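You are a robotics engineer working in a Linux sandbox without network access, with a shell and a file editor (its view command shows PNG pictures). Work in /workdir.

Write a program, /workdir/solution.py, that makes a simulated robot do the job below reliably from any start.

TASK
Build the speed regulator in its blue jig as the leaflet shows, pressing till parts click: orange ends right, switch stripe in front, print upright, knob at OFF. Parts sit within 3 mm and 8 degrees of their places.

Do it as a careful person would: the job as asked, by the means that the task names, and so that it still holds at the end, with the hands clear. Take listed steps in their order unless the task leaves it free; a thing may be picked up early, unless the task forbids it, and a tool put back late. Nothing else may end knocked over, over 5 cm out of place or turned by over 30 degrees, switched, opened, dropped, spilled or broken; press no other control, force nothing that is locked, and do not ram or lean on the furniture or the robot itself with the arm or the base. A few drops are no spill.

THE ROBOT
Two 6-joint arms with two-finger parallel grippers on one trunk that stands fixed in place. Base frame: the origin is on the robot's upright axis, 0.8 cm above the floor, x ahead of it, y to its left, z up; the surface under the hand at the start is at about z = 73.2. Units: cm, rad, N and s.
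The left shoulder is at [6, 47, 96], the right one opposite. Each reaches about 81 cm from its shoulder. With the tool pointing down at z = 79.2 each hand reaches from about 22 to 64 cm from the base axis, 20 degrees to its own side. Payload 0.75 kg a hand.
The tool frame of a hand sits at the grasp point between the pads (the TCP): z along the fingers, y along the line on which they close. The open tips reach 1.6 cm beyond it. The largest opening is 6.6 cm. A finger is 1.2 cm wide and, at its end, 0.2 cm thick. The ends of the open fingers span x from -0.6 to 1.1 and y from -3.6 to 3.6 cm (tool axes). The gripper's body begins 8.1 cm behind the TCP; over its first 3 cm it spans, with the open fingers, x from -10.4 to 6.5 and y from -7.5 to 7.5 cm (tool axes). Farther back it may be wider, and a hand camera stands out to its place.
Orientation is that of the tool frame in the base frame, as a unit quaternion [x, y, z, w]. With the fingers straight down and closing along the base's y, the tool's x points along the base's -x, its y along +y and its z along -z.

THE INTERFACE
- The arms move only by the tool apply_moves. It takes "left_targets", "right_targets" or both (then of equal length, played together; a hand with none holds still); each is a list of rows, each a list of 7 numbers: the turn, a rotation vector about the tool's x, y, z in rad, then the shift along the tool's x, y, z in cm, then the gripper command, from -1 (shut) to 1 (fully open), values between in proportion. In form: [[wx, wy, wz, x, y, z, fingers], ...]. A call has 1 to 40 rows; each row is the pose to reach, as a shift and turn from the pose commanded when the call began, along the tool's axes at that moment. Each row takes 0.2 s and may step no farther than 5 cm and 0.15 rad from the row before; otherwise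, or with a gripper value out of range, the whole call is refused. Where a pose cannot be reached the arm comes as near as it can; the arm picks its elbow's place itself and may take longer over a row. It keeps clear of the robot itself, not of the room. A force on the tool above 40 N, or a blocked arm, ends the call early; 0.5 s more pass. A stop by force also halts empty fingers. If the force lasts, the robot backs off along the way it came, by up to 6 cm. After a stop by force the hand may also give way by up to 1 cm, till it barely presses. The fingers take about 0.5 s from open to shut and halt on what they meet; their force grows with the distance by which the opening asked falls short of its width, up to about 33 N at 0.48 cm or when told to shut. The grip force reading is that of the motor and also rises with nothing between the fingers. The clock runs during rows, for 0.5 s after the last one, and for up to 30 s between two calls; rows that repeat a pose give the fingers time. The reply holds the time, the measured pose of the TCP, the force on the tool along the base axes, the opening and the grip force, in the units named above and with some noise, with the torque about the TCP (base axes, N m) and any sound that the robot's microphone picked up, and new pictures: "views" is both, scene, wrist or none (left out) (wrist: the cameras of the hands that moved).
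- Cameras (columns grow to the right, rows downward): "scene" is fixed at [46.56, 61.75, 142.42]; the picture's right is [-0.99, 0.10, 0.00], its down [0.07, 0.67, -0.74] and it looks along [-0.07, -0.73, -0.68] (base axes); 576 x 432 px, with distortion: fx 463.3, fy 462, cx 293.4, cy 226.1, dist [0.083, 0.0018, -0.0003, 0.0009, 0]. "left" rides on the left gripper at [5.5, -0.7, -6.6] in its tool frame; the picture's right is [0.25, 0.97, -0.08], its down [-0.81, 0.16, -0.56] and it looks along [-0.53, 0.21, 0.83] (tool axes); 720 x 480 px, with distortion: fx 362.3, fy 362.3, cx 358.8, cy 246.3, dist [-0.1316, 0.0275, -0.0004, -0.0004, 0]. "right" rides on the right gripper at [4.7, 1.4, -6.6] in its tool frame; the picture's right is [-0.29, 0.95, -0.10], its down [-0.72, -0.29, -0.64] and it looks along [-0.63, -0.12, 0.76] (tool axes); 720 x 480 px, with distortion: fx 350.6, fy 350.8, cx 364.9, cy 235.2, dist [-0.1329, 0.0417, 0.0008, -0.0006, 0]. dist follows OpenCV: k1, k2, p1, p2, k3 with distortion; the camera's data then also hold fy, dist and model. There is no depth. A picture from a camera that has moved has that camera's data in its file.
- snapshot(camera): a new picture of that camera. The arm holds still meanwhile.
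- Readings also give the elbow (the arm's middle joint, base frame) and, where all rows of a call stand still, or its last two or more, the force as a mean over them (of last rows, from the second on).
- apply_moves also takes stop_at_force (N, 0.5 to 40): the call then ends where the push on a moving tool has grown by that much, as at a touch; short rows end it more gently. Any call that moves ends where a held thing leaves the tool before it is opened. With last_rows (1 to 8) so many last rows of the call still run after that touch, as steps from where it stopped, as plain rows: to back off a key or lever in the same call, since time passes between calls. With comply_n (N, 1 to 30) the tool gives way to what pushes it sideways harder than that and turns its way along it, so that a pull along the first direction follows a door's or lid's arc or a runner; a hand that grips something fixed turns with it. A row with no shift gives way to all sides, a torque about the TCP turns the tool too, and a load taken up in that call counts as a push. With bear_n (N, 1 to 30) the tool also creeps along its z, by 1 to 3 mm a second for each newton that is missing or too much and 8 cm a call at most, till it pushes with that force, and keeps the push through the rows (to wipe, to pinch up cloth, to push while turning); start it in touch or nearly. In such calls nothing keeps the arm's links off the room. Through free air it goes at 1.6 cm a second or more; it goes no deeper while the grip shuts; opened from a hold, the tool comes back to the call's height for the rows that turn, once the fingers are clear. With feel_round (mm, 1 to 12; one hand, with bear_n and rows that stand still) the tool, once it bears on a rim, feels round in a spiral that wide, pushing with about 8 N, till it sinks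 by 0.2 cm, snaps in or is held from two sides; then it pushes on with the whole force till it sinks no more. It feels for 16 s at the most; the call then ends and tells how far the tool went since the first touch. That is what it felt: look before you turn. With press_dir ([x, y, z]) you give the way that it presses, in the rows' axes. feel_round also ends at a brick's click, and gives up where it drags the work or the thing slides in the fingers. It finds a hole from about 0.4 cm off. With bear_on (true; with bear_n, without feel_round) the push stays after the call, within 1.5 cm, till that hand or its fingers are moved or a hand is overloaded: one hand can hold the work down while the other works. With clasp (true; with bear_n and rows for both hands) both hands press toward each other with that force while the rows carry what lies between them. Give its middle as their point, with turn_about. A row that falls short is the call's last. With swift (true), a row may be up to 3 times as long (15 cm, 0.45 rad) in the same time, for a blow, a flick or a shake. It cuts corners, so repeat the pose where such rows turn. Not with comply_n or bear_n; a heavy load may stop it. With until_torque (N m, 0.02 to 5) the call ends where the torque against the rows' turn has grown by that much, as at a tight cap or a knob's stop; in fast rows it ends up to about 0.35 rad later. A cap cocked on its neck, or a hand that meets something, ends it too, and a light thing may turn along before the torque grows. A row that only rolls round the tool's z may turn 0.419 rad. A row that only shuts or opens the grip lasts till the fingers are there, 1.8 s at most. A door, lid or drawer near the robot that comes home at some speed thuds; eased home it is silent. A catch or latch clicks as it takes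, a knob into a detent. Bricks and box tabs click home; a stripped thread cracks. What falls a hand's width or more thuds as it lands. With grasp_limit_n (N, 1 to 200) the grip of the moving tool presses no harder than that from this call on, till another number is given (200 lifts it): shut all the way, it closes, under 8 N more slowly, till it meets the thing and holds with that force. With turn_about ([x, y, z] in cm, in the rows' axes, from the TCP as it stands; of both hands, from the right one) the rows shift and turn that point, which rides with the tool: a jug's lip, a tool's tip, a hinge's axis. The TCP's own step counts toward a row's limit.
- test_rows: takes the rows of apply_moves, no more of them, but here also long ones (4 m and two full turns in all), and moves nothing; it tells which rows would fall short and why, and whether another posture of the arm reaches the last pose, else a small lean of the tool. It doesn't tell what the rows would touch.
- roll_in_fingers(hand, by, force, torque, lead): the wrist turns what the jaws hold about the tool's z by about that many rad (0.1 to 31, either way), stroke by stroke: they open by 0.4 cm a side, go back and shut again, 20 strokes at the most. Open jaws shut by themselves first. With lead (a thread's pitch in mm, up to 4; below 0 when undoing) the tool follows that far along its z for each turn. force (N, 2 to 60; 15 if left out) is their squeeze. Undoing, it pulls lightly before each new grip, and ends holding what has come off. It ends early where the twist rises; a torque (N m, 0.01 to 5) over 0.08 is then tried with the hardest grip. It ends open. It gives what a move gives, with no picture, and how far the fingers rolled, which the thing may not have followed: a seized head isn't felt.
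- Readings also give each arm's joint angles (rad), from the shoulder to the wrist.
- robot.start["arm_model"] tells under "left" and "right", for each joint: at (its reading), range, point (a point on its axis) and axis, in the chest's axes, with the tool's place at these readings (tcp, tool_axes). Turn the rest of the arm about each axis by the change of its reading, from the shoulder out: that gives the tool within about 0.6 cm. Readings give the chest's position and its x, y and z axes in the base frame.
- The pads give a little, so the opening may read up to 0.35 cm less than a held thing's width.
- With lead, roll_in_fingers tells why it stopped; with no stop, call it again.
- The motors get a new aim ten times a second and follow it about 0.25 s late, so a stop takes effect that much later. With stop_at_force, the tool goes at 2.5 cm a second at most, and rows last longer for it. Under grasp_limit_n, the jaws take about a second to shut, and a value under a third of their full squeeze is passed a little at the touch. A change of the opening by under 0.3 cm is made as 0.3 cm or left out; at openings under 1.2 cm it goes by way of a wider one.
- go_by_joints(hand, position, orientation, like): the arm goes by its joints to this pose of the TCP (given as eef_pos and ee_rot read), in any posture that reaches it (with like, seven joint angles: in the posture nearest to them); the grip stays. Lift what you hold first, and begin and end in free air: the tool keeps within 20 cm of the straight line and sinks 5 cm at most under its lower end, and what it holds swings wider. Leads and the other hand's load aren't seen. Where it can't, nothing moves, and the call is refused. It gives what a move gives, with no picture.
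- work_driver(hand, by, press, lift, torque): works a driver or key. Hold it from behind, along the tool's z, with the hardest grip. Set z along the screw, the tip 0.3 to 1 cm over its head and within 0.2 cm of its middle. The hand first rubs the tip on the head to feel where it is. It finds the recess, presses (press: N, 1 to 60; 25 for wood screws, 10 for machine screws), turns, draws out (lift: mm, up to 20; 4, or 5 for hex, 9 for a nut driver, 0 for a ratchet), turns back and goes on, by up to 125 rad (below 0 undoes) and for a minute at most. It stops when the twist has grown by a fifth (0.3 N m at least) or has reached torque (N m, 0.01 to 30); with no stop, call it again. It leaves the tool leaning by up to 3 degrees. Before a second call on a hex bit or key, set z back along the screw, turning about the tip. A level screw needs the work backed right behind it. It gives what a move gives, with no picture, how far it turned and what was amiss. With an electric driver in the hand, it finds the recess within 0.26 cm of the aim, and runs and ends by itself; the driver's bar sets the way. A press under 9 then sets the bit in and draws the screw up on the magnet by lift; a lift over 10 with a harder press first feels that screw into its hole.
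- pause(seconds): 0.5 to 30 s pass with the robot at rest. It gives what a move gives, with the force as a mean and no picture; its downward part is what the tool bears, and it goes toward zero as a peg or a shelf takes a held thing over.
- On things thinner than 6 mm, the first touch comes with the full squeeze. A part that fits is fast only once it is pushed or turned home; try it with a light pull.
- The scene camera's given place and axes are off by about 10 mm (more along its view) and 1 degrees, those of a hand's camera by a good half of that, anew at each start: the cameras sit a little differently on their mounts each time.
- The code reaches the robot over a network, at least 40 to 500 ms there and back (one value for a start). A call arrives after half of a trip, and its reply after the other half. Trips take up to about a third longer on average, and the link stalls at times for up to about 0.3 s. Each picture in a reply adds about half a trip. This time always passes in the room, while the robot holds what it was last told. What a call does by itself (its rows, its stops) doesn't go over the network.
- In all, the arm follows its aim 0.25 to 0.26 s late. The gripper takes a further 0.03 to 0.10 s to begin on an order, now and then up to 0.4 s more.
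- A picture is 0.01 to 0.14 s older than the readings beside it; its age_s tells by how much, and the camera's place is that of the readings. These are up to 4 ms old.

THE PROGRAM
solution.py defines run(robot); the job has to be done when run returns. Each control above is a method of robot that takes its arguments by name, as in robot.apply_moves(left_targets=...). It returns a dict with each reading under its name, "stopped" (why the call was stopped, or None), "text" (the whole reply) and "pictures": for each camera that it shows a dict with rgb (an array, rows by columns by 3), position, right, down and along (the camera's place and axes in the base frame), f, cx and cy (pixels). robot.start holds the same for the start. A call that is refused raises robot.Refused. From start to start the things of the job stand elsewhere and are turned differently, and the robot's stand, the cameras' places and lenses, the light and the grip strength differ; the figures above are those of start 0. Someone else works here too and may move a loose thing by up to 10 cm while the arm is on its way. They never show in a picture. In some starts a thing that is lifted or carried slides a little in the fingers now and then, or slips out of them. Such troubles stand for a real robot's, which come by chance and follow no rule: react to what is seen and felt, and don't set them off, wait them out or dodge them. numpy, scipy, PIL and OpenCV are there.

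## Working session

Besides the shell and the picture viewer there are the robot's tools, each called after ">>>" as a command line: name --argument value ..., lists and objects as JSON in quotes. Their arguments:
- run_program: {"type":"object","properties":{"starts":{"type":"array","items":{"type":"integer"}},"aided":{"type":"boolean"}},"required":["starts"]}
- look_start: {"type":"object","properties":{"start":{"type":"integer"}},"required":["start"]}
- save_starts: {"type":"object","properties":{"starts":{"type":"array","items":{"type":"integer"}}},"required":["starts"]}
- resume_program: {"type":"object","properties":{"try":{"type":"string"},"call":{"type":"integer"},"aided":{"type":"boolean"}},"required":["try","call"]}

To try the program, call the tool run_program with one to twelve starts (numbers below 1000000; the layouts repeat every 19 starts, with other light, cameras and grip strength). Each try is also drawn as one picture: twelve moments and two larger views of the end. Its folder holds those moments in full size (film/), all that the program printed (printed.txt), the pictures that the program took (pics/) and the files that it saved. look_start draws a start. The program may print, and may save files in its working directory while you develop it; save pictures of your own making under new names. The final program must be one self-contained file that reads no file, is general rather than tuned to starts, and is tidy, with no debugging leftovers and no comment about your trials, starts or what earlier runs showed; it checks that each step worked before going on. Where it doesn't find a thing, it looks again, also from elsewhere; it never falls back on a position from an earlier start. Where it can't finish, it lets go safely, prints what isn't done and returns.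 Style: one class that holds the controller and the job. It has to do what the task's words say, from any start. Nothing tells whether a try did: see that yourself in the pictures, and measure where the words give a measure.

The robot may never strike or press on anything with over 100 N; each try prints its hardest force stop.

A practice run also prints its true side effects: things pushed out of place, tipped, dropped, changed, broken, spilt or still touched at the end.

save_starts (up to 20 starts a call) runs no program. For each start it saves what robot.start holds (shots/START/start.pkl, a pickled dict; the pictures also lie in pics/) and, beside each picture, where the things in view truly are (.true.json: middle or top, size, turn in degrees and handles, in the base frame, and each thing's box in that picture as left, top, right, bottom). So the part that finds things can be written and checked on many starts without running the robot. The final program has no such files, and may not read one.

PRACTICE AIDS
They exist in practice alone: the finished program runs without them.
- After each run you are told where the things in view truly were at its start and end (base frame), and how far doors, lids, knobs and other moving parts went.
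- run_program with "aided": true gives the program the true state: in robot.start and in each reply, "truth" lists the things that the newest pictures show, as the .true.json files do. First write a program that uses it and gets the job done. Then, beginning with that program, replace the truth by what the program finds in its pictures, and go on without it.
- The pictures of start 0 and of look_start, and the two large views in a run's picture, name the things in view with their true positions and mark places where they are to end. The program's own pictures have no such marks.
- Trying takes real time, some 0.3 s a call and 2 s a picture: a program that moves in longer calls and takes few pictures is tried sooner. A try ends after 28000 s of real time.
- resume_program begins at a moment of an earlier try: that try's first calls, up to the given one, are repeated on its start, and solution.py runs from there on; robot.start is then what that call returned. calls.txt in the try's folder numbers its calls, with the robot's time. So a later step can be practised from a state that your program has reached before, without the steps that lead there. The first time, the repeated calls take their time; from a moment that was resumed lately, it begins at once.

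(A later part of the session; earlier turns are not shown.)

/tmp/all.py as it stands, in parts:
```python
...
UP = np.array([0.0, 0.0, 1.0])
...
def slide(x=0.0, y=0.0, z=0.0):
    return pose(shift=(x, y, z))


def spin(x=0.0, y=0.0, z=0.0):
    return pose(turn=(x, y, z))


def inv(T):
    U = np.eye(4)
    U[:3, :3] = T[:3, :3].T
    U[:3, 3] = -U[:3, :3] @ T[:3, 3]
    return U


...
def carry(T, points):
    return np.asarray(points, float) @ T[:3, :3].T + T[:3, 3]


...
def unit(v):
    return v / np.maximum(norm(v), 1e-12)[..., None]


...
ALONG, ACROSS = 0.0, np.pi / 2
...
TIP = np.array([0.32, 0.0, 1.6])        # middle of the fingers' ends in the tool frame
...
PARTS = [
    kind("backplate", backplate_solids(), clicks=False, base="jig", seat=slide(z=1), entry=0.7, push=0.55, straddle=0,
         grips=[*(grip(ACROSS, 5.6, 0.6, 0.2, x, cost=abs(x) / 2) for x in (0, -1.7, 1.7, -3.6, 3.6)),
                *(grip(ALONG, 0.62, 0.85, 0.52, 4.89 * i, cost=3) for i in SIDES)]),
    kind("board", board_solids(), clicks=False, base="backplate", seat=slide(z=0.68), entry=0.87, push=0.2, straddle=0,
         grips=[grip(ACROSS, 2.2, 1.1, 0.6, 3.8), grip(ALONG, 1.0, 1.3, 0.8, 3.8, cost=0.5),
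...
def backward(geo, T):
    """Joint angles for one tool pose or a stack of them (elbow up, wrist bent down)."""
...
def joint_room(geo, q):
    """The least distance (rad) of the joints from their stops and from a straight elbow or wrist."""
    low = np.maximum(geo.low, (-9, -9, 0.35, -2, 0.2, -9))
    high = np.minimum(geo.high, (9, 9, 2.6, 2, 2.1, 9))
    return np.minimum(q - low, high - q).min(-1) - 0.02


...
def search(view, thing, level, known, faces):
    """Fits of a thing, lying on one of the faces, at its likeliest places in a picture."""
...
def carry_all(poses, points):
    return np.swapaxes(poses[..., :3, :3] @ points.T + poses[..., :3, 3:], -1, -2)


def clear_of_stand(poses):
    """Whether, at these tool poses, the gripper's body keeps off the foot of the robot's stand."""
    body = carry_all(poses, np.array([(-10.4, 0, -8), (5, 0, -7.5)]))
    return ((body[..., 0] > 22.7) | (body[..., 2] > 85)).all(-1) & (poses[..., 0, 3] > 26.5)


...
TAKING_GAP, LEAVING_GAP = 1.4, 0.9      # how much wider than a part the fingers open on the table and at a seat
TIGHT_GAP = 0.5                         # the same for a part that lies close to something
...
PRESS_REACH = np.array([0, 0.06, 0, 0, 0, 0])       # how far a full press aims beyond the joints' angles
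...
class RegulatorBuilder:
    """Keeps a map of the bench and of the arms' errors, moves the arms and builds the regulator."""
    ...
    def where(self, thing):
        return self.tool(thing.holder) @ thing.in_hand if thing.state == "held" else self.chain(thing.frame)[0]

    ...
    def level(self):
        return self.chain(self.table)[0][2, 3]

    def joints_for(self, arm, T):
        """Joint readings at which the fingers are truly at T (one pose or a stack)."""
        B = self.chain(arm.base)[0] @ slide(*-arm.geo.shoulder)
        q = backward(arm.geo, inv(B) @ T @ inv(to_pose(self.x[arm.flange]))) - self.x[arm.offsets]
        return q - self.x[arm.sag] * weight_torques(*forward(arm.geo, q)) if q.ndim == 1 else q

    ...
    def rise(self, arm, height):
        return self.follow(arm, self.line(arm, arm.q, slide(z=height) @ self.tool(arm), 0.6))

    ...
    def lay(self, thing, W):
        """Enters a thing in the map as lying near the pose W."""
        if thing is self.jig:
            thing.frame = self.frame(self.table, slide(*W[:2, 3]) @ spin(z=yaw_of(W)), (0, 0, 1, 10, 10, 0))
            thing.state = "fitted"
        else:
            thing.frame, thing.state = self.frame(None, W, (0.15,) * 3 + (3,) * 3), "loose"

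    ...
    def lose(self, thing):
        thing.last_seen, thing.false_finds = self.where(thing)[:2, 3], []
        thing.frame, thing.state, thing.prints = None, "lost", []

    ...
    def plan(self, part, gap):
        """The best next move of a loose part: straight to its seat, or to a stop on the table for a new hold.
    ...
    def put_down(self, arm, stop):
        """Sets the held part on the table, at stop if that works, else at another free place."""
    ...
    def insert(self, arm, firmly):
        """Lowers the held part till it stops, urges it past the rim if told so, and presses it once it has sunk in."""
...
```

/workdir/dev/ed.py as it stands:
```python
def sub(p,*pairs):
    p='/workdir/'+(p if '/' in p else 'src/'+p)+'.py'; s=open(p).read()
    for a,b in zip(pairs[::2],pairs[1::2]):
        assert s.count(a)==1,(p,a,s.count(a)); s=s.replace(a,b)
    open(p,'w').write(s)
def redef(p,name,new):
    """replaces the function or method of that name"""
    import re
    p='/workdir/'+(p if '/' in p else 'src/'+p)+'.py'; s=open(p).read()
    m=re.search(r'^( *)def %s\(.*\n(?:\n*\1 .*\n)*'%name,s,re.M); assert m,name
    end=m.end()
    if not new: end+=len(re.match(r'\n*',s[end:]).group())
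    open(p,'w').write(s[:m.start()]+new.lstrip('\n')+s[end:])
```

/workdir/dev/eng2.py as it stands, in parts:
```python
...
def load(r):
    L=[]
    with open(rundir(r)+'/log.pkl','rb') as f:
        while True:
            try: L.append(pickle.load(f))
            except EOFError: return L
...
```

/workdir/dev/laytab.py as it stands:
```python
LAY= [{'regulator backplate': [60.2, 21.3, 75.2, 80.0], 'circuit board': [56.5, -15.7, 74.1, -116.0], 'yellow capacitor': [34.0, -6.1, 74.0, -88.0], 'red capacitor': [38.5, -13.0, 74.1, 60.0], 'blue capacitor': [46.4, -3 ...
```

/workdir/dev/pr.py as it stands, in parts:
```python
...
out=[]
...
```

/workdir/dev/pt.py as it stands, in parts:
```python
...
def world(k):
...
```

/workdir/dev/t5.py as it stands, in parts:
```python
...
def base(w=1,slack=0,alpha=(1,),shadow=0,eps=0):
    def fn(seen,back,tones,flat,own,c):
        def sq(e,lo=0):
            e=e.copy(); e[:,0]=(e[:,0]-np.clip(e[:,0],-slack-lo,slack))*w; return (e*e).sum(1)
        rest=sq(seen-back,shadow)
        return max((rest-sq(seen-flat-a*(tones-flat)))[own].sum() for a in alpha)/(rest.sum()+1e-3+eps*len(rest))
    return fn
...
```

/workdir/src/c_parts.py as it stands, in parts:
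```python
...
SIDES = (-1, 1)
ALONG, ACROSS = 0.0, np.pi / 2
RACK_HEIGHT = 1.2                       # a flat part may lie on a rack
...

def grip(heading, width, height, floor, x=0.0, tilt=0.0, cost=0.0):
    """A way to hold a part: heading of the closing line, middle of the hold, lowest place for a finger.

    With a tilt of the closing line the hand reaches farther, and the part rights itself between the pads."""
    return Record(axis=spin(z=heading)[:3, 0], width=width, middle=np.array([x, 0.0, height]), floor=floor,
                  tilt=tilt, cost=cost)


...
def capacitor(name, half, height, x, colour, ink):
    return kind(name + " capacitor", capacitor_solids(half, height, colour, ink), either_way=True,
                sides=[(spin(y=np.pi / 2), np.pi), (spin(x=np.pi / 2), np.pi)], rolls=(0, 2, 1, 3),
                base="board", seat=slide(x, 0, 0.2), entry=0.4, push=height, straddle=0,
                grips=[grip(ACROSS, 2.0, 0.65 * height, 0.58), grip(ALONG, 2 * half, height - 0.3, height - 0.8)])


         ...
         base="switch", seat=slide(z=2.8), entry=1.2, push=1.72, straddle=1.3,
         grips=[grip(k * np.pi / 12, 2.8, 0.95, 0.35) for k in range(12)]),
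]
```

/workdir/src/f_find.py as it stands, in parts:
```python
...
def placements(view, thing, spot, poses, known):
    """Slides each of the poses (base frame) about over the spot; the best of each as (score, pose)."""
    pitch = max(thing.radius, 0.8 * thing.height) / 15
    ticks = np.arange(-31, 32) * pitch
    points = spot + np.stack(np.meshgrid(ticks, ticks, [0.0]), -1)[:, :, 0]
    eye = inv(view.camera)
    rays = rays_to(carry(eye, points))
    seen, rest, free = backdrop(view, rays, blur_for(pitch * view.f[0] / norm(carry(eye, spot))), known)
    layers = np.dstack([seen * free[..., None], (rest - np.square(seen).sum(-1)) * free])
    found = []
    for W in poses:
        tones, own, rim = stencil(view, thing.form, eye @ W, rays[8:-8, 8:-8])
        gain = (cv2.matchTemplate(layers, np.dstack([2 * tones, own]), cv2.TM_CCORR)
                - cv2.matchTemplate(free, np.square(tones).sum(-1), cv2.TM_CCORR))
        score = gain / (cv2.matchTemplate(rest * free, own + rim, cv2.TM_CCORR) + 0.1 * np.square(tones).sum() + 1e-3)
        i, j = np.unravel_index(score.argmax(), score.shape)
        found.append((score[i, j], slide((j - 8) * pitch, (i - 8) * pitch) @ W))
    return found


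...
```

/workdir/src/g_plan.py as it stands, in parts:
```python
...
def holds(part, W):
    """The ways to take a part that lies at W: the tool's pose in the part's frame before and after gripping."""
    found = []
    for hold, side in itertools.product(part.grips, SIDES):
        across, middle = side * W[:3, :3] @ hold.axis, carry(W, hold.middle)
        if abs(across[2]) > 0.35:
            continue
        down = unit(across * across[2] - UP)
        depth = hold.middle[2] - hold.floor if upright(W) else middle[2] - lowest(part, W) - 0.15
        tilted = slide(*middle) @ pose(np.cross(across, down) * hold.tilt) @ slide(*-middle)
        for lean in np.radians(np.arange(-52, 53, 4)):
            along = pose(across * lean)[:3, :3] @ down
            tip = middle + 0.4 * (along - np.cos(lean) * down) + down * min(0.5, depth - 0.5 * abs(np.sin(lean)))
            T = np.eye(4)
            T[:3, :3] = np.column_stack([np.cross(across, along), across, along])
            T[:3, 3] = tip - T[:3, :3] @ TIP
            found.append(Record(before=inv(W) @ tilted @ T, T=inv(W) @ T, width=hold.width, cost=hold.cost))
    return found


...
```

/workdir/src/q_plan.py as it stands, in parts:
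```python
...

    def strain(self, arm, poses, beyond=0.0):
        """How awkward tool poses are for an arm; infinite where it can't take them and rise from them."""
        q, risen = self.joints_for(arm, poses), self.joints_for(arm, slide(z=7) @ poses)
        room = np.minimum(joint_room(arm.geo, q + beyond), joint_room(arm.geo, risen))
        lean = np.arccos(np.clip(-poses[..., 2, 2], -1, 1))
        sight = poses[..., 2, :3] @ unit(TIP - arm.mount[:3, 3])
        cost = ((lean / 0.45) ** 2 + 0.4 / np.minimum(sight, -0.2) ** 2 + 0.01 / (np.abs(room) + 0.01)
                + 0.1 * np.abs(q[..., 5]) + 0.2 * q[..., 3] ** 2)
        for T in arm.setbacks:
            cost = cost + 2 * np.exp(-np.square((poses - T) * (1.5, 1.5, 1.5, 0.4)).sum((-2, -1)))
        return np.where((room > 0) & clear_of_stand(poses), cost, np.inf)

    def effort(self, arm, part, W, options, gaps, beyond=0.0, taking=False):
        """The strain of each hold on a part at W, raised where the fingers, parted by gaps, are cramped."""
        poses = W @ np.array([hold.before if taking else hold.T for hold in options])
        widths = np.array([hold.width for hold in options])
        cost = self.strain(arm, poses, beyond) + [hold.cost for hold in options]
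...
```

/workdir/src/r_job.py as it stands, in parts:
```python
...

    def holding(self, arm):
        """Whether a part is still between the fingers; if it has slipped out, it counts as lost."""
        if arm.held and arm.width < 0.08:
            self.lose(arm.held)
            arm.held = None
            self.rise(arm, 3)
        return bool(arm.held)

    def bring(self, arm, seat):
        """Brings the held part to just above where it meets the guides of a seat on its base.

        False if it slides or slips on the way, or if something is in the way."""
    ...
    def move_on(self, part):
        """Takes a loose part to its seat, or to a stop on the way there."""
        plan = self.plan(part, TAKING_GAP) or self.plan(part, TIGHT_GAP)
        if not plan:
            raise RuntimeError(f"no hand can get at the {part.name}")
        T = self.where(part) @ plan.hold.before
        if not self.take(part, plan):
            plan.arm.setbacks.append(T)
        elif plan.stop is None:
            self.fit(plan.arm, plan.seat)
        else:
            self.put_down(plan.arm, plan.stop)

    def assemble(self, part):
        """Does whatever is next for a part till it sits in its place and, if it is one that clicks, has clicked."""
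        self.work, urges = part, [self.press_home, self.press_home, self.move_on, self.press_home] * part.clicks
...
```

View /tmp/m.png

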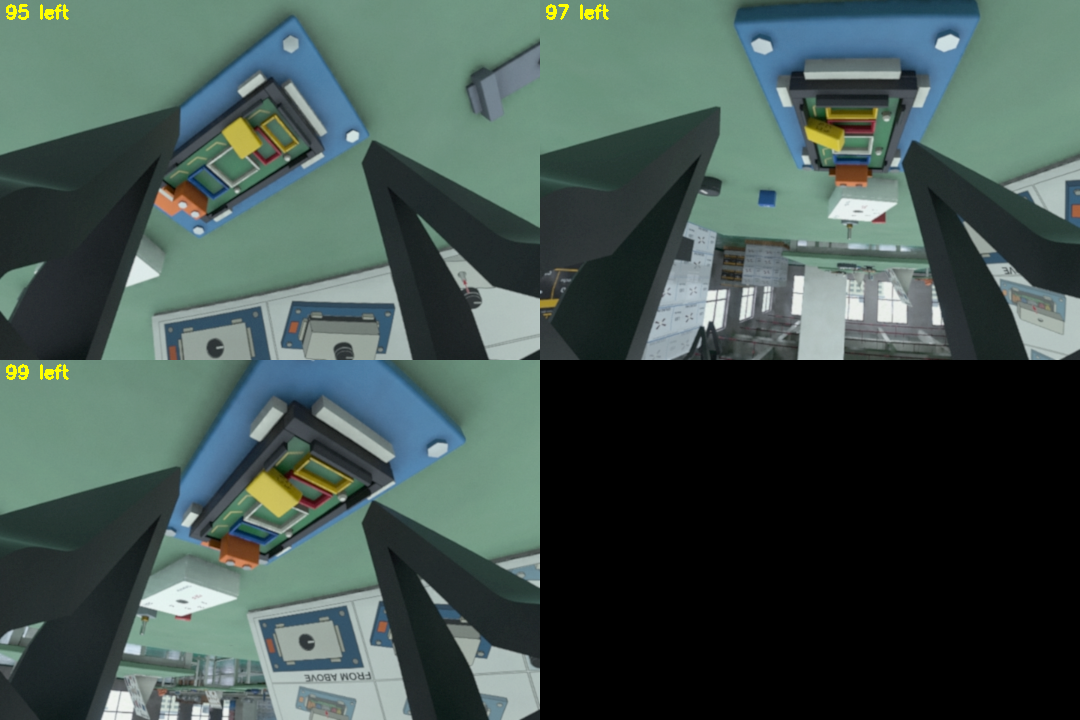

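```bash
cd /workdir && rm -rf /tmp/src_026 && cp -r src /tmp/src_026 && export OMP_NUM_THREADS=1 OPENBLAS_NUM_THREADS=1 && cd dev && python3 - <<'E'
from ed import *
sub('c_parts','ALONG, ACROSS = 0.0, np.pi / 2','ALONG, ACROSS = np.eye(3)[:2]',
'''def grip(heading, width, height, floor, x=0.0, tilt=0.0, cost=0.0):
    """A way to hold a part: heading of the closing line, middle of the hold, lowest place for a finger.''',
'''def grip(axis, width, height, floor, x=0.0, tilt=0.0, cost=0.0):
    """A way to hold a part: the closing line, the middle of the hold and the lowest place for a finger.''',
'''    return Record(axis=spin(z=heading)[:3, 0], width=width, middle=np.array([x, 0.0, height]), floor=floor,
                  tilt=tilt, cost=cost)''','''    return Record(axis=axis, width=width, middle=np.array([x, 0.0, height]), floor=floor, tilt=tilt, cost=cost)''',
'''grip(ALONG, 2 * half, height - 0.3, height - 0.8)])''','''grip(ALONG, 2 * half, height - 0.3, height - 0.8),
                       grip(UP, height, height / 2, 0)])''',
'''grips=[grip(k * np.pi / 12, 2.8, 0.95, 0.35) for k in range(12)]),''',
'''grips=[*(grip(spin(z=k * np.pi / 12)[:3, 0], 2.8, 0.95, 0.35) for k in range(12)), grip(UP, 1.7, 0.85, 0)]),''')
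sub('g_plan','''    found = []
    for hold, side''','''    found, slope = [], max(0.45, 0.01 + min(abs(W[2, :3] @ hold.axis) for hold in part.grips))
    for hold, side''','if abs(across[2]) > 0.35:','if abs(across[2]) > slope:')
redef('r_job','holding','''
    def holding(self, arm):
        """Whether a part is still between the fingers; if not, it counts as lost and they free what they have met."""
        part = arm.held
        if part and arm.width < max(part.width - 0.6, 0.08):
            self.lose(part)
            arm.held = None
            self.grip(arm, part.width + LEAVING_GAP)
            self.rise(arm, 3)
        return bool(arm.held)
''')
redef('q_plan','strain','''
    def strain(self, arm, poses, beyond=0.0):
        """How awkward tool poses are for an arm; infinite where it can't take them and rise from them.

        beyond tells how much farther the joints' aims should be able to go."""
        q, risen = self.joints_for(arm, poses), self.joints_for(arm, slide(z=7) @ poses)
        room = np.minimum(joint_room(arm.geo, q + beyond / 3), joint_room(arm.geo, risen))
        spare = np.minimum(joint_room(arm.geo, q + beyond), room)
        lean = np.arccos(np.clip(-poses[..., 2, 2], -1, 1))
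        sight = poses[..., 2, :3] @ unit(TIP - arm.mount[:3, 3])
        cost = ((lean / 0.45) ** 2 + 0.4 / np.minimum(sight, -0.2) ** 2 + 0.1 * np.abs(q[..., 5]) + 0.2 * q[..., 3] ** 2
                + np.where(spare > 0, 0.01 / (np.abs(spare) + 0.01), 1 - 150 * spare))
        for T in arm.setbacks:
            cost = cost + 2 * np.exp(-np.square((poses - T) * (1.5, 1.5, 1.5, 0.4)).sum((-2, -1)))
        return np.where((room > 0) & clear_of_stand(poses, self.level()), cost, np.inf)
''')
E
cd .. && grep -n "clear_of_stand" src/*.py
```

```text
src/g_plan.py:31:def clear_of_stand(poses):
src/q_plan.py:16:        return np.where((room > 0) & clear_of_stand(poses, self.level()), cost, np.inf)
```

```bash
cd /workdir && export OMP_NUM_THREADS=1 OPENBLAS_NUM_THREADS=1 && cd dev && python3 - <<'E'
from ed import *
redef('g_plan','clear_of_stand','''
def body_clear(poses, level):
    """Whether, at these tool poses, the gripper's body keeps off the table and the foot of the robot's stand."""
    ends = carry_all(poses, np.array([(-10.4, 0, -8.1), (5, 0, -7.5)]))
    off_table = ends[..., 0, 2] - 7.5 * np.abs(poses[..., 2, 1]) > level + 0.75
    return off_table & ((ends[..., 0] > 22.7) | (ends[..., 2] > 85)).all(-1) & (poses[..., 0, 3] > 26.5)
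''')
sub('q_plan','clear_of_stand(poses, self.level())','body_clear(poses, self.level())')
sub('r_job','''            self.put_down(plan.arm, plan.stop)

''','''            self.put_down(plan.arm, plan.stop)
            plan.arm.setbacks.append(plan.stop @ plan.hold.T)

''')
E
cat > pt3.py <<'E'
"""planner chains on all layouts with random level, offsets and moved parts"""
from pt import *
rng=np.random.default_rng(int(sys.argv[1])); dz=float(sys.argv[2]); mv=float(sys.argv[3])
for k in map(int,sys.argv[4:] or range(19)):
    b=world(k); out=[]; t0=time.time()
    for a in b.arms:
        b.x[a.base.at[5]]=b.level()-dz; b.x[a.offsets]=rng.normal(size=6)*(.015,.015,.015,.04,.04,.04)*mv
    for kd in PARTS:
        part=b.things[kd.name]; s=kd.name[:3]+':'
        for a in b.arms: a.setbacks=[]
        for i in range(6):
            p=b.plan(part,TAKING_GAP) or b.plan(part,TIGHT_GAP)
            if not p: s+='FAIL'; break
            tip=carry(p.hold.T,TIP)
            s+='%s%d'%(p.arm.name[0].upper(),round(np.degrees(np.arcsin(p.hold.T[2,0]))))+('(w%.1f,x%.0f%s)'%(p.hold.width,tip[0],'' if np.allclose(p.hold.T,p.hold.before) else ',t') if p.hold.cost or p.hold.width<2 else '')
            if p.stop is None:
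                r=joint_room(p.arm.geo,b.joints_for(p.arm,b.where(b.things[part.base])@p.seat@p.hold.T)+PRESS_REACH)
                s+='!%.3f'%r if r<0 else ''; break
            b.lay(part,p.stop); s+='>'; p.arm.setbacks.append(p.stop@p.hold.T)
        else: s+='LOOP'
        b.lay(part,b.where(b.things[part.base])@part.seat); out.append(s)
    print(k,' '.join(out),'%.0fs'%(time.time()-t0),flush=True)
E
grep -h "survey level" ../runs/02*/trace.txt | awk '{print $4}' | sort -n | tr '\n' ' '; echo; (timeout 560 python3 pt3.py 1 72.6 0 > /tmp/o1 2>&1 & timeout 560 python3 pt3.py 2 72.8 1 > /tmp/o2 2>&1; wait); cat /tmp/o1 /tmp/o2
```

```text
73.30 73.33 73.34 73.38 73.39 73.40 73.42 73.45 73.45 73.47 73.52 73.52 73.54 73.59 73.61 73.76 73.80 73.80 73.90 73.93 74.01 74.09 74.19 74.23 74.37 74.42 74.43 74.46 74.48 74.58 74.64 74.66 74.66 74.73 74.77 74.78 74.79 74.83 74.84 74.85 74.95 74.96 74.99 
0 bac:L8>L32(w5.6,x-1) boa:R28 yel:L20 red:R0>L28 blu:R-36 swi:R4>L36 cov:L28(w5.6,x-2) kno:R24 6s
1 bac:L0 boa:L8 yel:L16 red:R12(w0.9,x-0)>L0 blu:L24 swi:R-4>L0 cov:R24(w5.6,x2)>L0 kno:L-4 9s
2 bac:L4 boa:R32(w1.0,x4)>L4 yel:L4 red:L0 blu:R12(w1.1,x0)>L0 swi:R4>L4 cov:L4 kno:R20>L0 9s
3 bac:L-8 boa:L12 yel:L-16 red:R4(w0.9,x0)>L0 blu:L8 swi:L28 cov:R24>L4 kno:R28>L-4 9s
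4 bac:L20(w5.6,x-2) boa:L28(w2.4,x0) yel:R0>L16 red:R28(w0.9,x-0)>L20 blu:L36 swi:R4>L24 cov:R4>L24 kno:L28 8s
5 bac:L4 boa:L4 yel:L4 red:R8(w0.9,x-0)>L0 blu:L-4 swi:R4>L4 cov:L20(w5.6,x-3) kno:L0 8s
6 bac:L20 boa:L8(w1.0,x4)>R28 yel:R4>L8 red:R4(w0.9,x-0)>L12 blu:L32 swi:R4>L20 cov:R4>L20 kno:R28 10s
7 bac:L20(w0.6,x-5)>R4 boa:L-4>R4 yel:R8 red:R8 blu:R20(w1.1,x0)>R0 swi:R0 cov:R8 kno:R0 8s
8 bac:L20(w0.6,x-5)>R8 boa:L4>R0 yel:R16 red:R12 blu:R-4 swi:R8 cov:R8 kno:R-4 8s
9 bac:L8 boa:L16 yel:L0 red:R4(w0.9,x-0)>L-4 blu:R4>L12 swi:R4>L8 cov:R8(w5.6,x-0,t)>L8 kno:R24 10s
10 bac:L8 boa:L16 yel:L20 red:R4(w0.9,x-0)>L-4 blu:R4(w1.1,x-0)>L12 swi:R4>L8 cov:R4(w5.6,x-0,t)>L8 kno:R32>L-4 10s
11 bac:L24 boa:L40 yel:L12 red:R4(w0.9,x0)>L16 blu:R4(w1.1,x0)>L32 swi:R4>L24 cov:R24>L24 kno:R4>L12 10s
12 bac:L16(w0.6,x5)>R20 boa:R16 yel:R32 red:R28 blu:R-16 swi:R20 cov:L4>R20 kno:R12 7s
13 bac:L28(w5.6,x-2) boa:R4>R24 yel:L16 red:R4>L20 blu:R0>R-28 swi:R36 cov:L28 kno:R24 7s
14 bac:L32(w0.6,x-5)>R8 boa:L4>R0 yel:R16 red:R12 blu:R4(w1.1,x0)>R-4 swi:R8 cov:R8 kno:R8 7s
15 bac:R16 boa:L28(w1.0,x4)>R-4 yel:R24 red:R20 blu:R-8 swi:R12 cov:L4>R12 kno:R12 7s
16 bac:R12 boa:L28(w1.0,x4)>R-4 yel:R20 red:R16 blu:R-4 swi:R8 cov:R32 kno:R-8 6s
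17 bac:L4 boa:R40(w2.4,x-3)>L8 yel:R4>L4 red:R20(w0.9,x0)>L0 blu:R0(w1.1,x0)>L4 swi:R4>L0 cov:L0 kno:L0 8s
18 bac:L4>L24 boa:R20>L40 yel:L12 red:R4(w0.9,x0)>L16 blu:R4(w1.1,x-0)>L32 swi:R4>L24 cov:L24 kno:R4>L12 8s
0 bac:L8>L32(w5.6,x-1) boa:R28 yel:L24 red:R0>L28 blu:R-32 swi:R4>L36!-0.004 cov:L28(w5.6,x-2) kno:R24 5s
1 bac:L0 boa:L8 yel:L16 red:R16(w0.9,x0)>L0 blu:L24 swi:R-4>L0 cov:R24(w5.6,x2)>L0 kno:L-8 9s
2 bac:L4 boa:R32(w1.0,x4)>L4 yel:L4 red:L0 blu:R12(w1.1,x0)>L0 swi:R4>L4 cov:L4 kno:R20>L0 9s
3 bac:L-4 boa:L12 yel:L12 red:R4(w0.9,x0)>L0 blu:L8 swi:R4>L-4 cov:R20(w5.6,x2)>L4 kno:R28>L-4 10s
4 bac:L20(w5.6,x-2) boa:L40!-0.003 yel:R0>L12 red:R28(w0.9,x-0)>L16 blu:L32 swi:R4>L24 cov:R4>L24 kno:L24 8s
5 bac:L4 boa:L4 yel:L4 red:R12(w0.9,x-0)>L0 blu:L-4 swi:R4>L4 cov:L20(w5.6,x-3) kno:L0 8s
6 bac:L20 boa:L32 yel:R4>L8 red:R4(w0.9,x-0)>L12 blu:L32 swi:R4>L20 cov:R4>L20 kno:R24 9s
7 bac:L20(w0.6,x-5)>R4 boa:L0>R4 yel:R12 red:R8 blu:R20(w1.1,x0)>R0 swi:R0 cov:R8 kno:R0 8s
8 bac:L24(w0.6,x-5)>R8 boa:L4>R0 yel:R16 red:R12 blu:R0 swi:R8 cov:R8 kno:R-4 8s
9 bac:L8 boa:L20 yel:L0 red:R4(w0.9,x-0)>L-4 blu:R4>L12 swi:R4>L8 cov:R8(w5.6,x-0,t)>L8 kno:R24 10s
10 bac:L8 boa:L16 yel:L20 red:R4(w0.9,x-0)>L0 blu:R4(w1.1,x-0)>L12 swi:R4>L8 cov:R4(w5.6,x-0,t)>L8 kno:R32>L-4 10s
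11 bac:L24 boa:L44 yel:L12 red:R4(w0.9,x0)>L16 blu:R4(w1.1,x0)>L32 swi:R4>L24 cov:R24>L24 kno:R4>L12 10s
12 bac:L16(w0.6,x5)>R20 boa:R16 yel:R32 red:R28 blu:R-12 swi:R20 cov:L4>R20 kno:R12 6s
13 bac:L32 boa:R4>R24 yel:L16 red:R4>L20 blu:R4>L40 swi:R4>L28 cov:L28 kno:R28 7s
14 bac:L32(w0.6,x-5)>R8 boa:L4>R0 yel:R16 red:R12 blu:R4(w1.1,x0)>R-4 swi:R8 cov:R8 kno:R-4 7s
15 bac:R16 boa:L28(w1.0,x4)>R-4 yel:R24 red:R20 blu:R-8 swi:R12 cov:L4>R12 kno:R12 7s
16 bac:R12 boa:L28(w1.0,x4)>R-4 yel:R24 red:R20 blu:R-8 swi:R8!-0.009 cov:R32 kno:R-8 6s
17 bac:L4 boa:R40(w2.4,x-3)>L8 yel:R4>L4 red:R16>L0 blu:R0(w1.1,x0)>L4 swi:R4>L0 cov:L0 kno:L0 8s
18 bac:L4>L24 boa:R20>L36 yel:L12 red:L32 blu:R0(w1.1,x0)>L28 swi:R4>L20 cov:L20 kno:R4>L12 8s
```

```bash
cd /workdir/dev && export OMP_NUM_THREADS=1 OPENBLAS_NUM_THREADS=1 && sed -i 's/b.x\[a.base.at\[5\]\]=b.level()-dz;/b.x[a.base.at[5]]=b.level()-dz; b.x[a.base.at[3]]=float(os.environ.get("DX",0));/' pt3.py && (DX=-1 timeout 560 python3 pt3.py 3 72.8 1 > /tmp/o1 2>&1 & DX=1 timeout 560 python3 pt3.py 4 75.3 1 > /tmp/o2 2>&1; wait); cat /tmp/o1 /tmp/o2
```

```text
0 bac:L4(w0.6,x5)>R-44(w5.6,x1)!-0.034 boa:R32 yel:L32 red:R4>L40!-0.009 blu:R-40!-0.005 swi:R4>R4>R4>R4>R4>R4>LOOP cov:L32(w5.6,x-3) kno:R28 7s
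1 bac:L0 boa:L8 yel:L20 red:R16(w0.9,x0)>L0 blu:L28 swi:R-4>L0 cov:R28(w5.6,x2)>L0 kno:L-8 9s
2 bac:L0 boa:R32(w1.0,x4)>L4 yel:L4 red:L0 blu:R12(w1.1,x0)>L0 swi:R0>L0 cov:L4 kno:R24>L0 10s
3 bac:L8 boa:L16 yel:L-16 red:R4(w0.9,x0)>L0 blu:L12 swi:R4>L8 cov:R16(w5.6,x-0,t)>L8 kno:R32>L-4 10s
4 bac:L32 boa:L32(w2.4,x0) yel:R0>L16 red:R-36(w0.9,x0)>L20 blu:L40 swi:R4>L28 cov:R8>L28 kno:L28 8s
5 bac:L0 boa:L8 yel:L4 red:R12(w0.9,x-0)>L0 blu:L-4 swi:R4>L0 cov:L24(w5.6,x-2,t)>L0 kno:L0 10s
6 bac:L28 boa:L12(w1.0,x4)>R36 yel:R4>L12 red:R4(w0.9,x-0)>L16 blu:R4>L36 swi:R4>L24 cov:R0>L24 kno:R28 10s
7 bac:L24(w0.6,x-5)>R-4 boa:L-4>R0 yel:R12 red:R8 blu:R20(w1.1,x0)>R0 swi:R-4 cov:R8 kno:R-4 7s
8 bac:L24(w0.6,x-5)>R12 boa:L4>R0 yel:R20 red:R16 blu:R-4 swi:R8 cov:R8 kno:R-8 6s
9 bac:L8 boa:L20 yel:L0 red:L-20 blu:R4>L12 swi:R4>L8 cov:R16(w5.6,x-0,t)>L8 kno:R24 9s
10 bac:L12 boa:L20 yel:L20 red:R4(w0.9,x-0)>L-4 blu:R4(w1.1,x-0)>L16 swi:R4>L12 cov:R4(w5.6,x-0,t)>L12 kno:R36>L8 10s
11 bac:L32 boa:L32(w2.4,x0) yel:L16 red:R4(w0.9,x0)>L20 blu:R0(w1.1,x0)>L40!-0.001 swi:R4>L28 cov:R20(w5.6,x2)>L28 kno:R0>L16 9s
12 bac:L20(w0.6,x5)>R24 boa:R20 yel:R36 red:R32 blu:R-16 swi:R24 cov:L4>R24 kno:R16 6s
13 bac:L32(w5.6,x-1)!-0.005 boa:R4>R24 yel:L24 red:R4>L28 blu:R-28!-0.020 swi:R40 cov:L28(w5.6,x-2) kno:R28 5s
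14 bac:L36(w0.6,x-5)>R12 boa:L4>R-4 yel:R20 red:R16 blu:R4(w1.1,x0)>R-4 swi:R12 cov:R12 kno:R-8 7s
15 bac:R16 boa:L28(w1.0,x4)>R-8 yel:R4>R28 red:R24 blu:R-12 swi:R16 cov:L4>R16 kno:R12 8s
16 bac:R12 boa:L28(w1.0,x4)>R-4 yel:R24 red:R20 blu:R-8 swi:R4>R12 cov:R32 kno:R8 6s
17 bac:L4 boa:FAIL yel:R0>L4 red:R24(w0.9,x0)>L0 blu:R0(w1.1,x0)>L8 swi:R4>L-4 cov:L0 kno:L0 8s
18 bac:L4>L24(w5.6,x-2) boa:R24>L28(w2.4,x0) yel:L16 red:R4(w0.9,x0)>L20 blu:R4(w1.1,x-0)>L4>L4(w1.1,x0)>L40 swi:R4>L28 cov:L28 kno:R4>L16 9s
0 bac:L0>L28 boa:R20 yel:L16 red:R4>L20 blu:R-28 swi:R32 cov:L24 kno:R24 7s
1 bac:L4 boa:L4 yel:L12 red:R12(w0.9,x-0)>L0 blu:L20 swi:R0>L4 cov:R24>L4 kno:L-4 10s
2 bac:L4 boa:R24(w1.0,x4)>L4 yel:L4 red:L0 blu:R8(w1.1,x-0)>L0 swi:R4>L4 cov:L4 kno:R16>L0 10s
3 bac:L-4 boa:L8 yel:L-12 red:R4(w0.9,x0)>L0 blu:L-8 swi:L28 cov:R16>L4 kno:R24>L0 10s
4 bac:L20 boa:L32 yel:R4>L8 red:R24(w0.9,x0)>L12 blu:L24 swi:R4>L20 cov:R4>L20 kno:L24 9s
5 bac:L4 boa:L4 yel:L4 red:R4(w0.9,x0)>L0 blu:L0 swi:R4>L4 cov:L20(w5.6,x-2) kno:L0 9s
6 bac:L12 boa:L24 yel:R4>L4 red:R4(w0.9,x-0)>L-8 blu:L20 swi:R4>L12 cov:R4>L12 kno:R24 10s
7 bac:L16(w0.6,x-5)>R0 boa:L0>R4 yel:R8 red:R4 blu:R20(w1.1,x0)>R0 swi:R0 cov:R-4 kno:R0 8s
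8 bac:L20(w0.6,x-5)>R4 boa:L4>R0 yel:R12 red:R8 blu:R0 swi:R-4 cov:R-4 kno:R-4 7s
9 bac:L-4 boa:L12 yel:L0 red:L-20 blu:R4>L8 swi:R4>L-4 cov:R16(w5.6,x-0,t)>L4 kno:R24 10s
10 bac:L-4 boa:L12 yel:L16 red:R4(w0.9,x-0)>L0 blu:R4(w1.1,x-0)>L8 swi:R4>L-4 cov:R16>L4 kno:R36 9s
11 bac:L16 boa:L28 yel:L8 red:R4>L8 blu:R4(w1.1,x0)>L20 swi:R4>L16 cov:R16>L16 kno:R32 9s
12 bac:L12(w0.6,x5)>R16 boa:R8 yel:R24 red:R20 blu:R-12 swi:R16 cov:L4>R16 kno:R12 7s
13 bac:L24 boa:R16 yel:L12 red:R4>L16 blu:R-24 swi:R28 cov:L20 kno:R20 6s
14 bac:L28(w0.6,x-5)>R-4 boa:L4>R0 yel:R12 red:R8 blu:R4(w1.1,x0)>R0 swi:R4 cov:R-4 kno:R-4 7s
15 bac:R12 boa:L24(w1.0,x4)>R0 yel:R20 red:R16 blu:R-4 swi:R8 cov:L4>R8 kno:R8 7s
16 bac:R8 boa:L24(w1.0,x4)>R0 yel:R16 red:R12 blu:R0 swi:R-8 cov:R28 kno:R-8 6s
17 bac:L0 boa:R28(w2.4,x-4)>L8 yel:R4>L4 red:R12>L0 blu:R4(w1.1,x0)>L4 swi:R4>L0 cov:L0 kno:L0 9s
18 bac:L16 boa:R12>L28 yel:L4 red:L28 blu:R4(w1.1,x-0)>L24 swi:R4>L16 cov:L16 kno:R4>L12 8s
```

```bash
cd /workdir/dev && export OMP_NUM_THREADS=1 OPENBLAS_NUM_THREADS=1 && cat > /tmp/a.py <<'E'
import sys; sys.path.insert(0,'/workdir/dev')
from eng2 import *
import re
rows=[]
for d in sorted(glob.glob('/workdir/runs/02[3-6]_*')):
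    ns=sorted(int(re.search(r'state_(\d+)',f).group(1)) for f in glob.glob(d+'/state_*.pkl'))
    if not ns: continue
    b=RegulatorBuilder.__new__(RegulatorBuilder); vars(b).update(pickle.load(open(d+'/state_%d.pkl'%ns[-1],'rb')))
    st=pickle.load(open(d+'/log.pkl','rb'))[2]
    tj=[t for t in st.get('truth',[]) if 'jig' in t['name']]
    if not tj: continue
    tj=tj[0]; c=np.array(tj.get('centre') or tj.get('top')); J=b.where(b.things['jig'])
    Wt=slide(c[0],c[1],c[2]-(.5 if 'centre' in tj else 1))@spin(z=np.radians(tj['yaw']))
    G=Wt@inv(J)  # map -> true
    o=[]
    for arm in b.arms:
        s=np.sign(arm.geo.shoulder[1])
        T=slide(55,0,Wt[2,3]+3)@spin(y=np.pi-.6)@slide(*-TIP)
        q=b.joints_for(arm,inv(G)@T); q0=backward(arm.geo,T); T[2,3]+=73.2-Wt[2,3]; q00=backward(arm.geo,T)
        o+=[q[1]-q0[1],q[1]-q00[1]]
    print(d[-12:],'lvl %.2f'%Wt[2,3],(J-Wt)[:3,3].round(2),np.array(o)); rows.append(o)
rows=np.array(rows); print(rows.mean(0),rows.std(0),rows.max(0))
E
python3 /tmp/a.py
```

```text
/tmp/a.py:22: RuntimeWarning: Mean of empty slice.
  rows=np.array(rows); print(rows.mean(0),rows.std(0),rows.max(0))
numpy/_core/_methods.py:144: RuntimeWarning: invalid value encountered in scalar divide
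  ret = ret.dtype.type(ret / rcount)
numpy/_core/_methods.py:222: RuntimeWarning: Degrees of freedom <= 0 for slice
  ret = _var(a, axis=axis, dtype=dtype, out=out, ddof=ddof,
numpy/_core/_methods.py:180: RuntimeWarning: invalid value encountered in divide
  arrmean = um.true_divide(arrmean, div, out=arrmean,
numpy/_core/_methods.py:214: RuntimeWarning: invalid value encountered in scalar divide
  ret = ret.dtype.type(ret / rcount)
Traceback (most recent call last):
  File "/tmp/a.py", line 22, in <module>
    rows=np.array(rows); print(rows.mean(0),rows.std(0),rows.max(0))
                                                        ~~~~~~~~^^^
ValueError: zero-size array to reduction operation maximum which has no identity
```

```bash
cd /workdir/dev && export OMP_NUM_THREADS=1 OPENBLAS_NUM_THREADS=1 && python3 - <<'E'
import pickle
st=pickle.load(open('/workdir/runs/026_start232/log.pkl','rb'))[2]
for t in st['truth'][:4]: print(t)
from laytab import LAY
for k in (0,4,13,17): print(k,LAY[k])
E
```

```text
{'name': 'regulator backplate', 'centre': [39.7, 19.0, 74.0], 'size': [10.4, 5.6, 1.6], 'yaw': -60.0, 'tilt': 0, 'foot_top_z': [73.2, 74.8]}
{'name': 'circuit board', 'centre': [60.2, 22.8, 75.3], 'size': [8.9, 4.3, 1.8], 'yaw': -91.0, 'tilt': 0, 'foot_top_z': [74.4, 76.2]}
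{'name': 'yellow capacitor', 'centre': [48.3, -8.5, 73.9], 'size': [0.7, 2.0, 1.5], 'yaw': -125.0, 'tilt': 0, 'foot_top_z': [73.2, 74.7]}
{'name': 'red capacitor', 'centre': [65.8, -16.6, 74.0], 'size': [0.9, 2.0, 1.7], 'yaw': 84.0, 'tilt': 0, 'foot_top_z': [73.2, 74.9]}
0 {'regulator backplate': [60.2, 21.3, 75.2, 80.0], 'circuit board': [56.5, -15.7, 74.1, -116.0], 'yellow capacitor': [34.0, -6.1, 74.0, -88.0], 'red capacitor': [38.5, -13.0, 74.1, 60.0], 'blue capacitor': [46.4, -32.3, 74.2, -65.0], 'rotary switch': [37.7, -20.7, 75.2, -95.0], 'regulator cover': [40.8, 21.1, 74.4, 73.0], 'regulator knob': [48.1, -10.0, 74.1, -79.0], 'regulator leaflet': [78.6, -6.3, 86.5, -104.0], 'jig': [53.2, 1.7, 73.7, -93]}
4 {'regulator backplate': [39.7, 19.0, 74.0, -60.0], 'circuit board': [60.2, 22.8, 75.3, -91.0], 'yellow capacitor': [48.3, -8.5, 73.9, -125.0], 'red capacitor': [65.8, -16.6, 74.0, 84.0], 'blue capacitor': [32.6, -11.8, 74.1, -120.0], 'rotary switch': [51.6, -26.7, 75.2, -100.0], 'regulator cover': [55.4, -12.5, 74.4, -96.0], 'regulator knob': [40.6, -11.4, 74.0, -65.0], 'jig': [53.7, 4.6, 73.7, -92]}
13 {'regulator backplate': [59.7, 22.8, 76.4, -85.0], 'circuit board': [54.8, -21.4, 75.4, 101.0], 'yellow capacitor': [35.8, -0.1, 75.3, -80.0], 'red capacitor': [37.2, -24.1, 75.4, -124.0], 'blue capacitor': [38.9, -6.9, 75.5, -130.0], 'rotary switch': [47.6, -25.7, 76.5, -108.0], 'regulator cover': [44.2, 22.4, 75.7, 82.0], 'regulator knob': [42.3, -30.3, 75.4, -115.0], 'jig': [52.0, 1.9, 75.0, -95]}
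17 {'regulator backplate': [57.8, 29.4, 75.5, 82.0], 'circuit board': [64.4, -5.6, 74.4, 68.0], 'yellow capacitor': [44.2, -7.3, 74.2, -123.0], 'red capacitor': [60.3, -14.2, 74.3, 75.0], 'blue capacitor': [59.1, -24.6, 74.4, 97.0], 'rotary switch': [41.2, -21.2, 75.5, -65.0], 'regulator cover': [38.2, 25.2, 74.7, -72.0], 'regulator knob': [36.6, 1.4, 74.3, -77.0], 'jig': [51.2, 10.8, 74.0, -84]}
```

```bash
cd /workdir/dev && export OMP_NUM_THREADS=1 OPENBLAS_NUM_THREADS=1 && cat > /tmp/a.py <<'E'
import sys; sys.path.insert(0,'/workdir/dev')
from eng2 import *
from laytab import LAY
import re
rows=[]; JG={}
for d in sorted(glob.glob('/workdir/runs/02[1-6]_*')):
    ns=sorted(int(re.search(r'state_(\d+)',f).group(1)) for f in glob.glob(d+'/state_*.pkl'))
    if not ns: continue
    b=RegulatorBuilder.__new__(RegulatorBuilder); vars(b).update(pickle.load(open(d+'/state_%d.pkl'%ns[-1],'rb')))
    if b.things['backplate'].state!='fitted': continue
    tj=None
    for _,_,r in load(d.split('/')[-1]):
        for t in r.get('truth') or []:
            if 'backplate' in t['name']: tj=t
    if not tj: continue
    c=np.array(tj['centre']); J=b.where(b.things['jig'])
    Wt=slide(c[0],c[1],tj['foot_top_z'][0]-1)@spin(z=np.radians(tj['yaw']))
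    k=int(d.split('start')[-1])%19; JG[k]=[c[0],c[1],LAY[k]['jig'][2],tj['yaw']]
    G=Wt@inv(J)  # map -> true
    o=[]
    for arm in b.arms:
        s=np.sign(arm.geo.shoulder[1])
        T=slide(57,0,Wt[2,3]+3)@spin(y=np.pi-.6)@slide(*-TIP)
        T=slide(53,1*s,Wt[2,3]+3)@spin(y=np.pi-.6)@slide(*-TIP)
        q=b.joints_for(arm,inv(G)@T); q0=backward(arm.geo,T); T[2,3]+=73.2-Wt[2,3]; q00=backward(arm.geo,T)
        o+=[q[1]-q0[1],q[1]-q00[1]]
    print(d[-12:],k,'lvl %.2f'%Wt[2,3],(J-Wt)[:3,3].round(2),np.array(o),q00[1].round(3)); rows.append(o)
rows=np.array(rows); print(rows.mean(0),rows.std(0),rows.max(0))
for k in sorted(JG): print(k,LAY[k]['jig'],np.array(JG[k])); LAY[k]['jig']=[float(v) for v in JG[k]]
open('/workdir/dev/laytab.py','w').write('LAY='+repr(LAY))
E
python3 /tmp/a.py
```

```text
/021_start19 0 lvl 73.20 [-0.14 -0.06  0.13] [0.011 0.011 0.007 0.007] 1.107
/021_start26 7 lvl 74.90 [-0.29  0.03 -0.12] [-0.018 -0.049 -0.017 -0.048] 1.107
/021_start27 8 lvl 74.50 [0.25 0.45 0.03] [-0.015 -0.039  0.032  0.009] 1.107
/023_start13 13 lvl 74.50 [ 0.04 -0.17 -0.11] [ 0.014 -0.01  -0.008 -0.032] 1.107
/023_start18 18 lvl 73.40 [-0.14  0.53 -0.07] [-0.03  -0.034  0.014  0.011] 1.107
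s/023_start4 4 lvl 73.20 [ 0.69 -0.25 -0.03] [0.043 0.043 0.021 0.021] 1.107
s/023_start6 6 lvl 74.40 [ 0.2  -0.29  0.  ] [ 0.016 -0.006  0.011 -0.011] 1.107
024_start200 10 lvl 73.90 [-0.23 -0.21 -0.02] [ 0.006 -0.007 -0.014 -0.027] 1.107
024_start201 11 lvl 74.90 [-0.45  0.39 -0.1 ] [-0.032 -0.063  0.012 -0.019] 1.107
024_start202 12 lvl 73.50 [ 0.2  -0.42 -0.11] [ 0.023  0.018 -0.01  -0.015] 1.107
024_start203 13 lvl 74.50 [ 0.15 -0.09 -0.06] [ 0.013 -0.011 -0.01  -0.034] 1.107
024_start204 14 lvl 74.90 [ 0.33 -0.17  0.06] [ 0.018 -0.013 -0.001 -0.032] 1.107
024_start205 15 lvl 74.60 [-0.31 -0.53 -0.19] [ 0.016 -0.01  -0.014 -0.04 ] 1.107
024_start206 16 lvl 74.60 [-0.16  0.69 -0.05] [-0.016 -0.042  0.01  -0.015] 1.107
024_start207 17 lvl 73.50 [ 0.45 -0.75  0.07] [ 0.043  0.037 -0.011 -0.016] 1.107
024_start208 18 lvl 73.40 [-0.19  0.46 -0.05] [-0.024 -0.028  0.019  0.015] 1.107
024_start209 0 lvl 73.20 [ 0.04 -0.06  0.19] [0.011 0.011 0.01  0.01 ] 1.107
024_start210 1 lvl 74.60 [-0.41  0.21 -0.11] [-0.032 -0.057 -0.008 -0.033] 1.107
024_start211 2 lvl 73.00 [-0.03  0.18  0.1 ] [0.004 0.008 0.015 0.019] 1.107
025_start212 3 lvl 74.00 [-0.52  0.   -0.16] [-0.025 -0.04  -0.02  -0.035] 1.107
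025_start213 4 lvl 73.20 [ 0.43 -0.08  0.1 ] [0.035 0.035 0.022 0.022] 1.107
025_start214 5 lvl 73.50 [ 0.13  0.12 -0.03] [-0.006 -0.011  0.012  0.007] 1.107
025_start215 6 lvl 74.40 [ 0.29 -0.28  0.01] [ 0.019 -0.003  0.003 -0.019] 1.107
025_start216 7 lvl 74.90 [-0.37  0.01  0.06] [-0.019 -0.05  -0.018 -0.049] 1.107
025_start217 8 lvl 74.50 [0.09 0.59 0.08] [-0.016 -0.039  0.014 -0.01 ] 1.107
025_start218 9 lvl 73.80 [0.08 0.06 0.05] [-0.016 -0.027  0.003 -0.008] 1.107
025_start219 10 lvl 73.90 [-0.25  0.07 -0.15] [-0.001 -0.014 -0.01  -0.023] 1.107
025_start220 11 lvl 74.90 [-0.4   0.49 -0.1 ] [-0.03  -0.061  0.012 -0.019] 1.107
025_start221 12 lvl 73.50 [ 0.21 -0.39 -0.12] [ 0.022  0.016 -0.01  -0.016] 1.107
025_start222 13 lvl 74.50 [ 0.14 -0.01 -0.08] [ 0.01  -0.014 -0.003 -0.027] 1.107
025_start223 14 lvl 74.90 [ 0.3  -0.2  -0.16] [ 0.021 -0.01  -0.001 -0.031] 1.107
026_start224 15 lvl 74.60 [-0.35 -0.43 -0.25] [ 0.015 -0.01  -0.016 -0.041] 1.107
026_start225 16 lvl 74.60 [-0.09  0.72  0.07] [-0.025 -0.051  0.01  -0.016] 1.107
026_start226 17 lvl 73.50 [ 0.53 -0.81 -0.06] [ 0.046  0.041 -0.005 -0.01 ] 1.107
026_start227 18 lvl 73.40 [-0.2   0.48 -0.13] [-0.026 -0.03   0.014  0.011] 1.107
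026_start228 0 lvl 73.20 [-0.09 -0.14  0.02] [0.015 0.015 0.006 0.006] 1.107
026_start229 1 lvl 74.60 [-0.39  0.26 -0.1 ] [-0.03  -0.056 -0.006 -0.031] 1.107
026_start230 2 lvl 73.00 [ 0.02  0.29 -0.04] [0.004 0.008 0.017 0.021] 1.107
026_start231 3 lvl 74.00 [-0.57 -0.   -0.12] [-0.023 -0.038 -0.021 -0.036] 1.107
026_start232 4 lvl 73.20 [ 0.67 -0.32  0.01] [0.041 0.041 0.021 0.021] 1.107
026_start233 5 lvl 73.50 [ 0.04  0.23 -0.04] [-0.014 -0.02   0.011  0.006] 1.107
026_start234 6 lvl 74.40 [ 0.28 -0.33  0.04] [ 0.019 -0.003  0.002 -0.02 ] 1.107
026_start235 7 lvl 74.90 [-0.34 -0.11 -0.3 ] [-0.016 -0.047 -0.015 -0.045] 1.107
[ 0.001 -0.014  0.002 -0.013] [0.023 0.029 0.014 0.021] [0.046 0.043 0.032 0.022]
0 [53.2, 1.7, 73.7, -93] [ 52.    3.1  73.7 -94. ]
1 [52.0, 13.9, 75.1, -81] [ 51.3  13.   75.1 -80. ]
2 [50.9, 15.0, 73.5, -77] [ 51.8  16.3  73.5 -76. ]
3 [52.2, 9.8, 74.5, -86] [ 52.   10.5  74.5 -85. ]
4 [53.7, 4.6, 73.7, -92] [ 52.7   3.   73.7 -91. ]
5 [50.3, 13.9, 74.0, -81] [ 49.5  13.4  74.  -79. ]
6 [51.5, 3.7, 74.9, -93] [ 52.4   2.6  74.9 -93. ]
7 [51.5, -10.7, 75.4, -104] [  51.6   -8.6   75.4 -104. ]
8 [52.2, -8.2, 75.0, -98] [ 54.4  -4.9  75.  -99. ]
9 [49.1, 4.6, 74.3, -83] [ 48.9   4.6  74.3 -82. ]
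10 [51.7, 7.9, 74.4, -86] [ 51.4   7.1  74.4 -87. ]
11 [54.0, 5.4, 75.4, -90] [ 53.    3.   75.4 -91. ]
12 [55.9, -7.4, 74.0, -101] [  52.6   -5.    74.  -100. ]
13 [52.0, 1.9, 75.0, -95] [ 51.6   1.4  75.  -96. ]
14 [52.1, -7.9, 75.4, -101] [  55.    -4.7   75.4 -101. ]
15 [54.1, -7.5, 75.1, -101] [  52.5   -5.2   75.1 -101. ]
16 [52.2, -6.5, 75.1, -103] [  52.1   -7.2   75.1 -104. ]
17 [51.2, 10.8, 74.0, -84] [ 53.9   8.4  74.  -85. ]
18 [54.1, 5.5, 73.9, -90] [ 52.6   6.5  73.9 -90. ]
```

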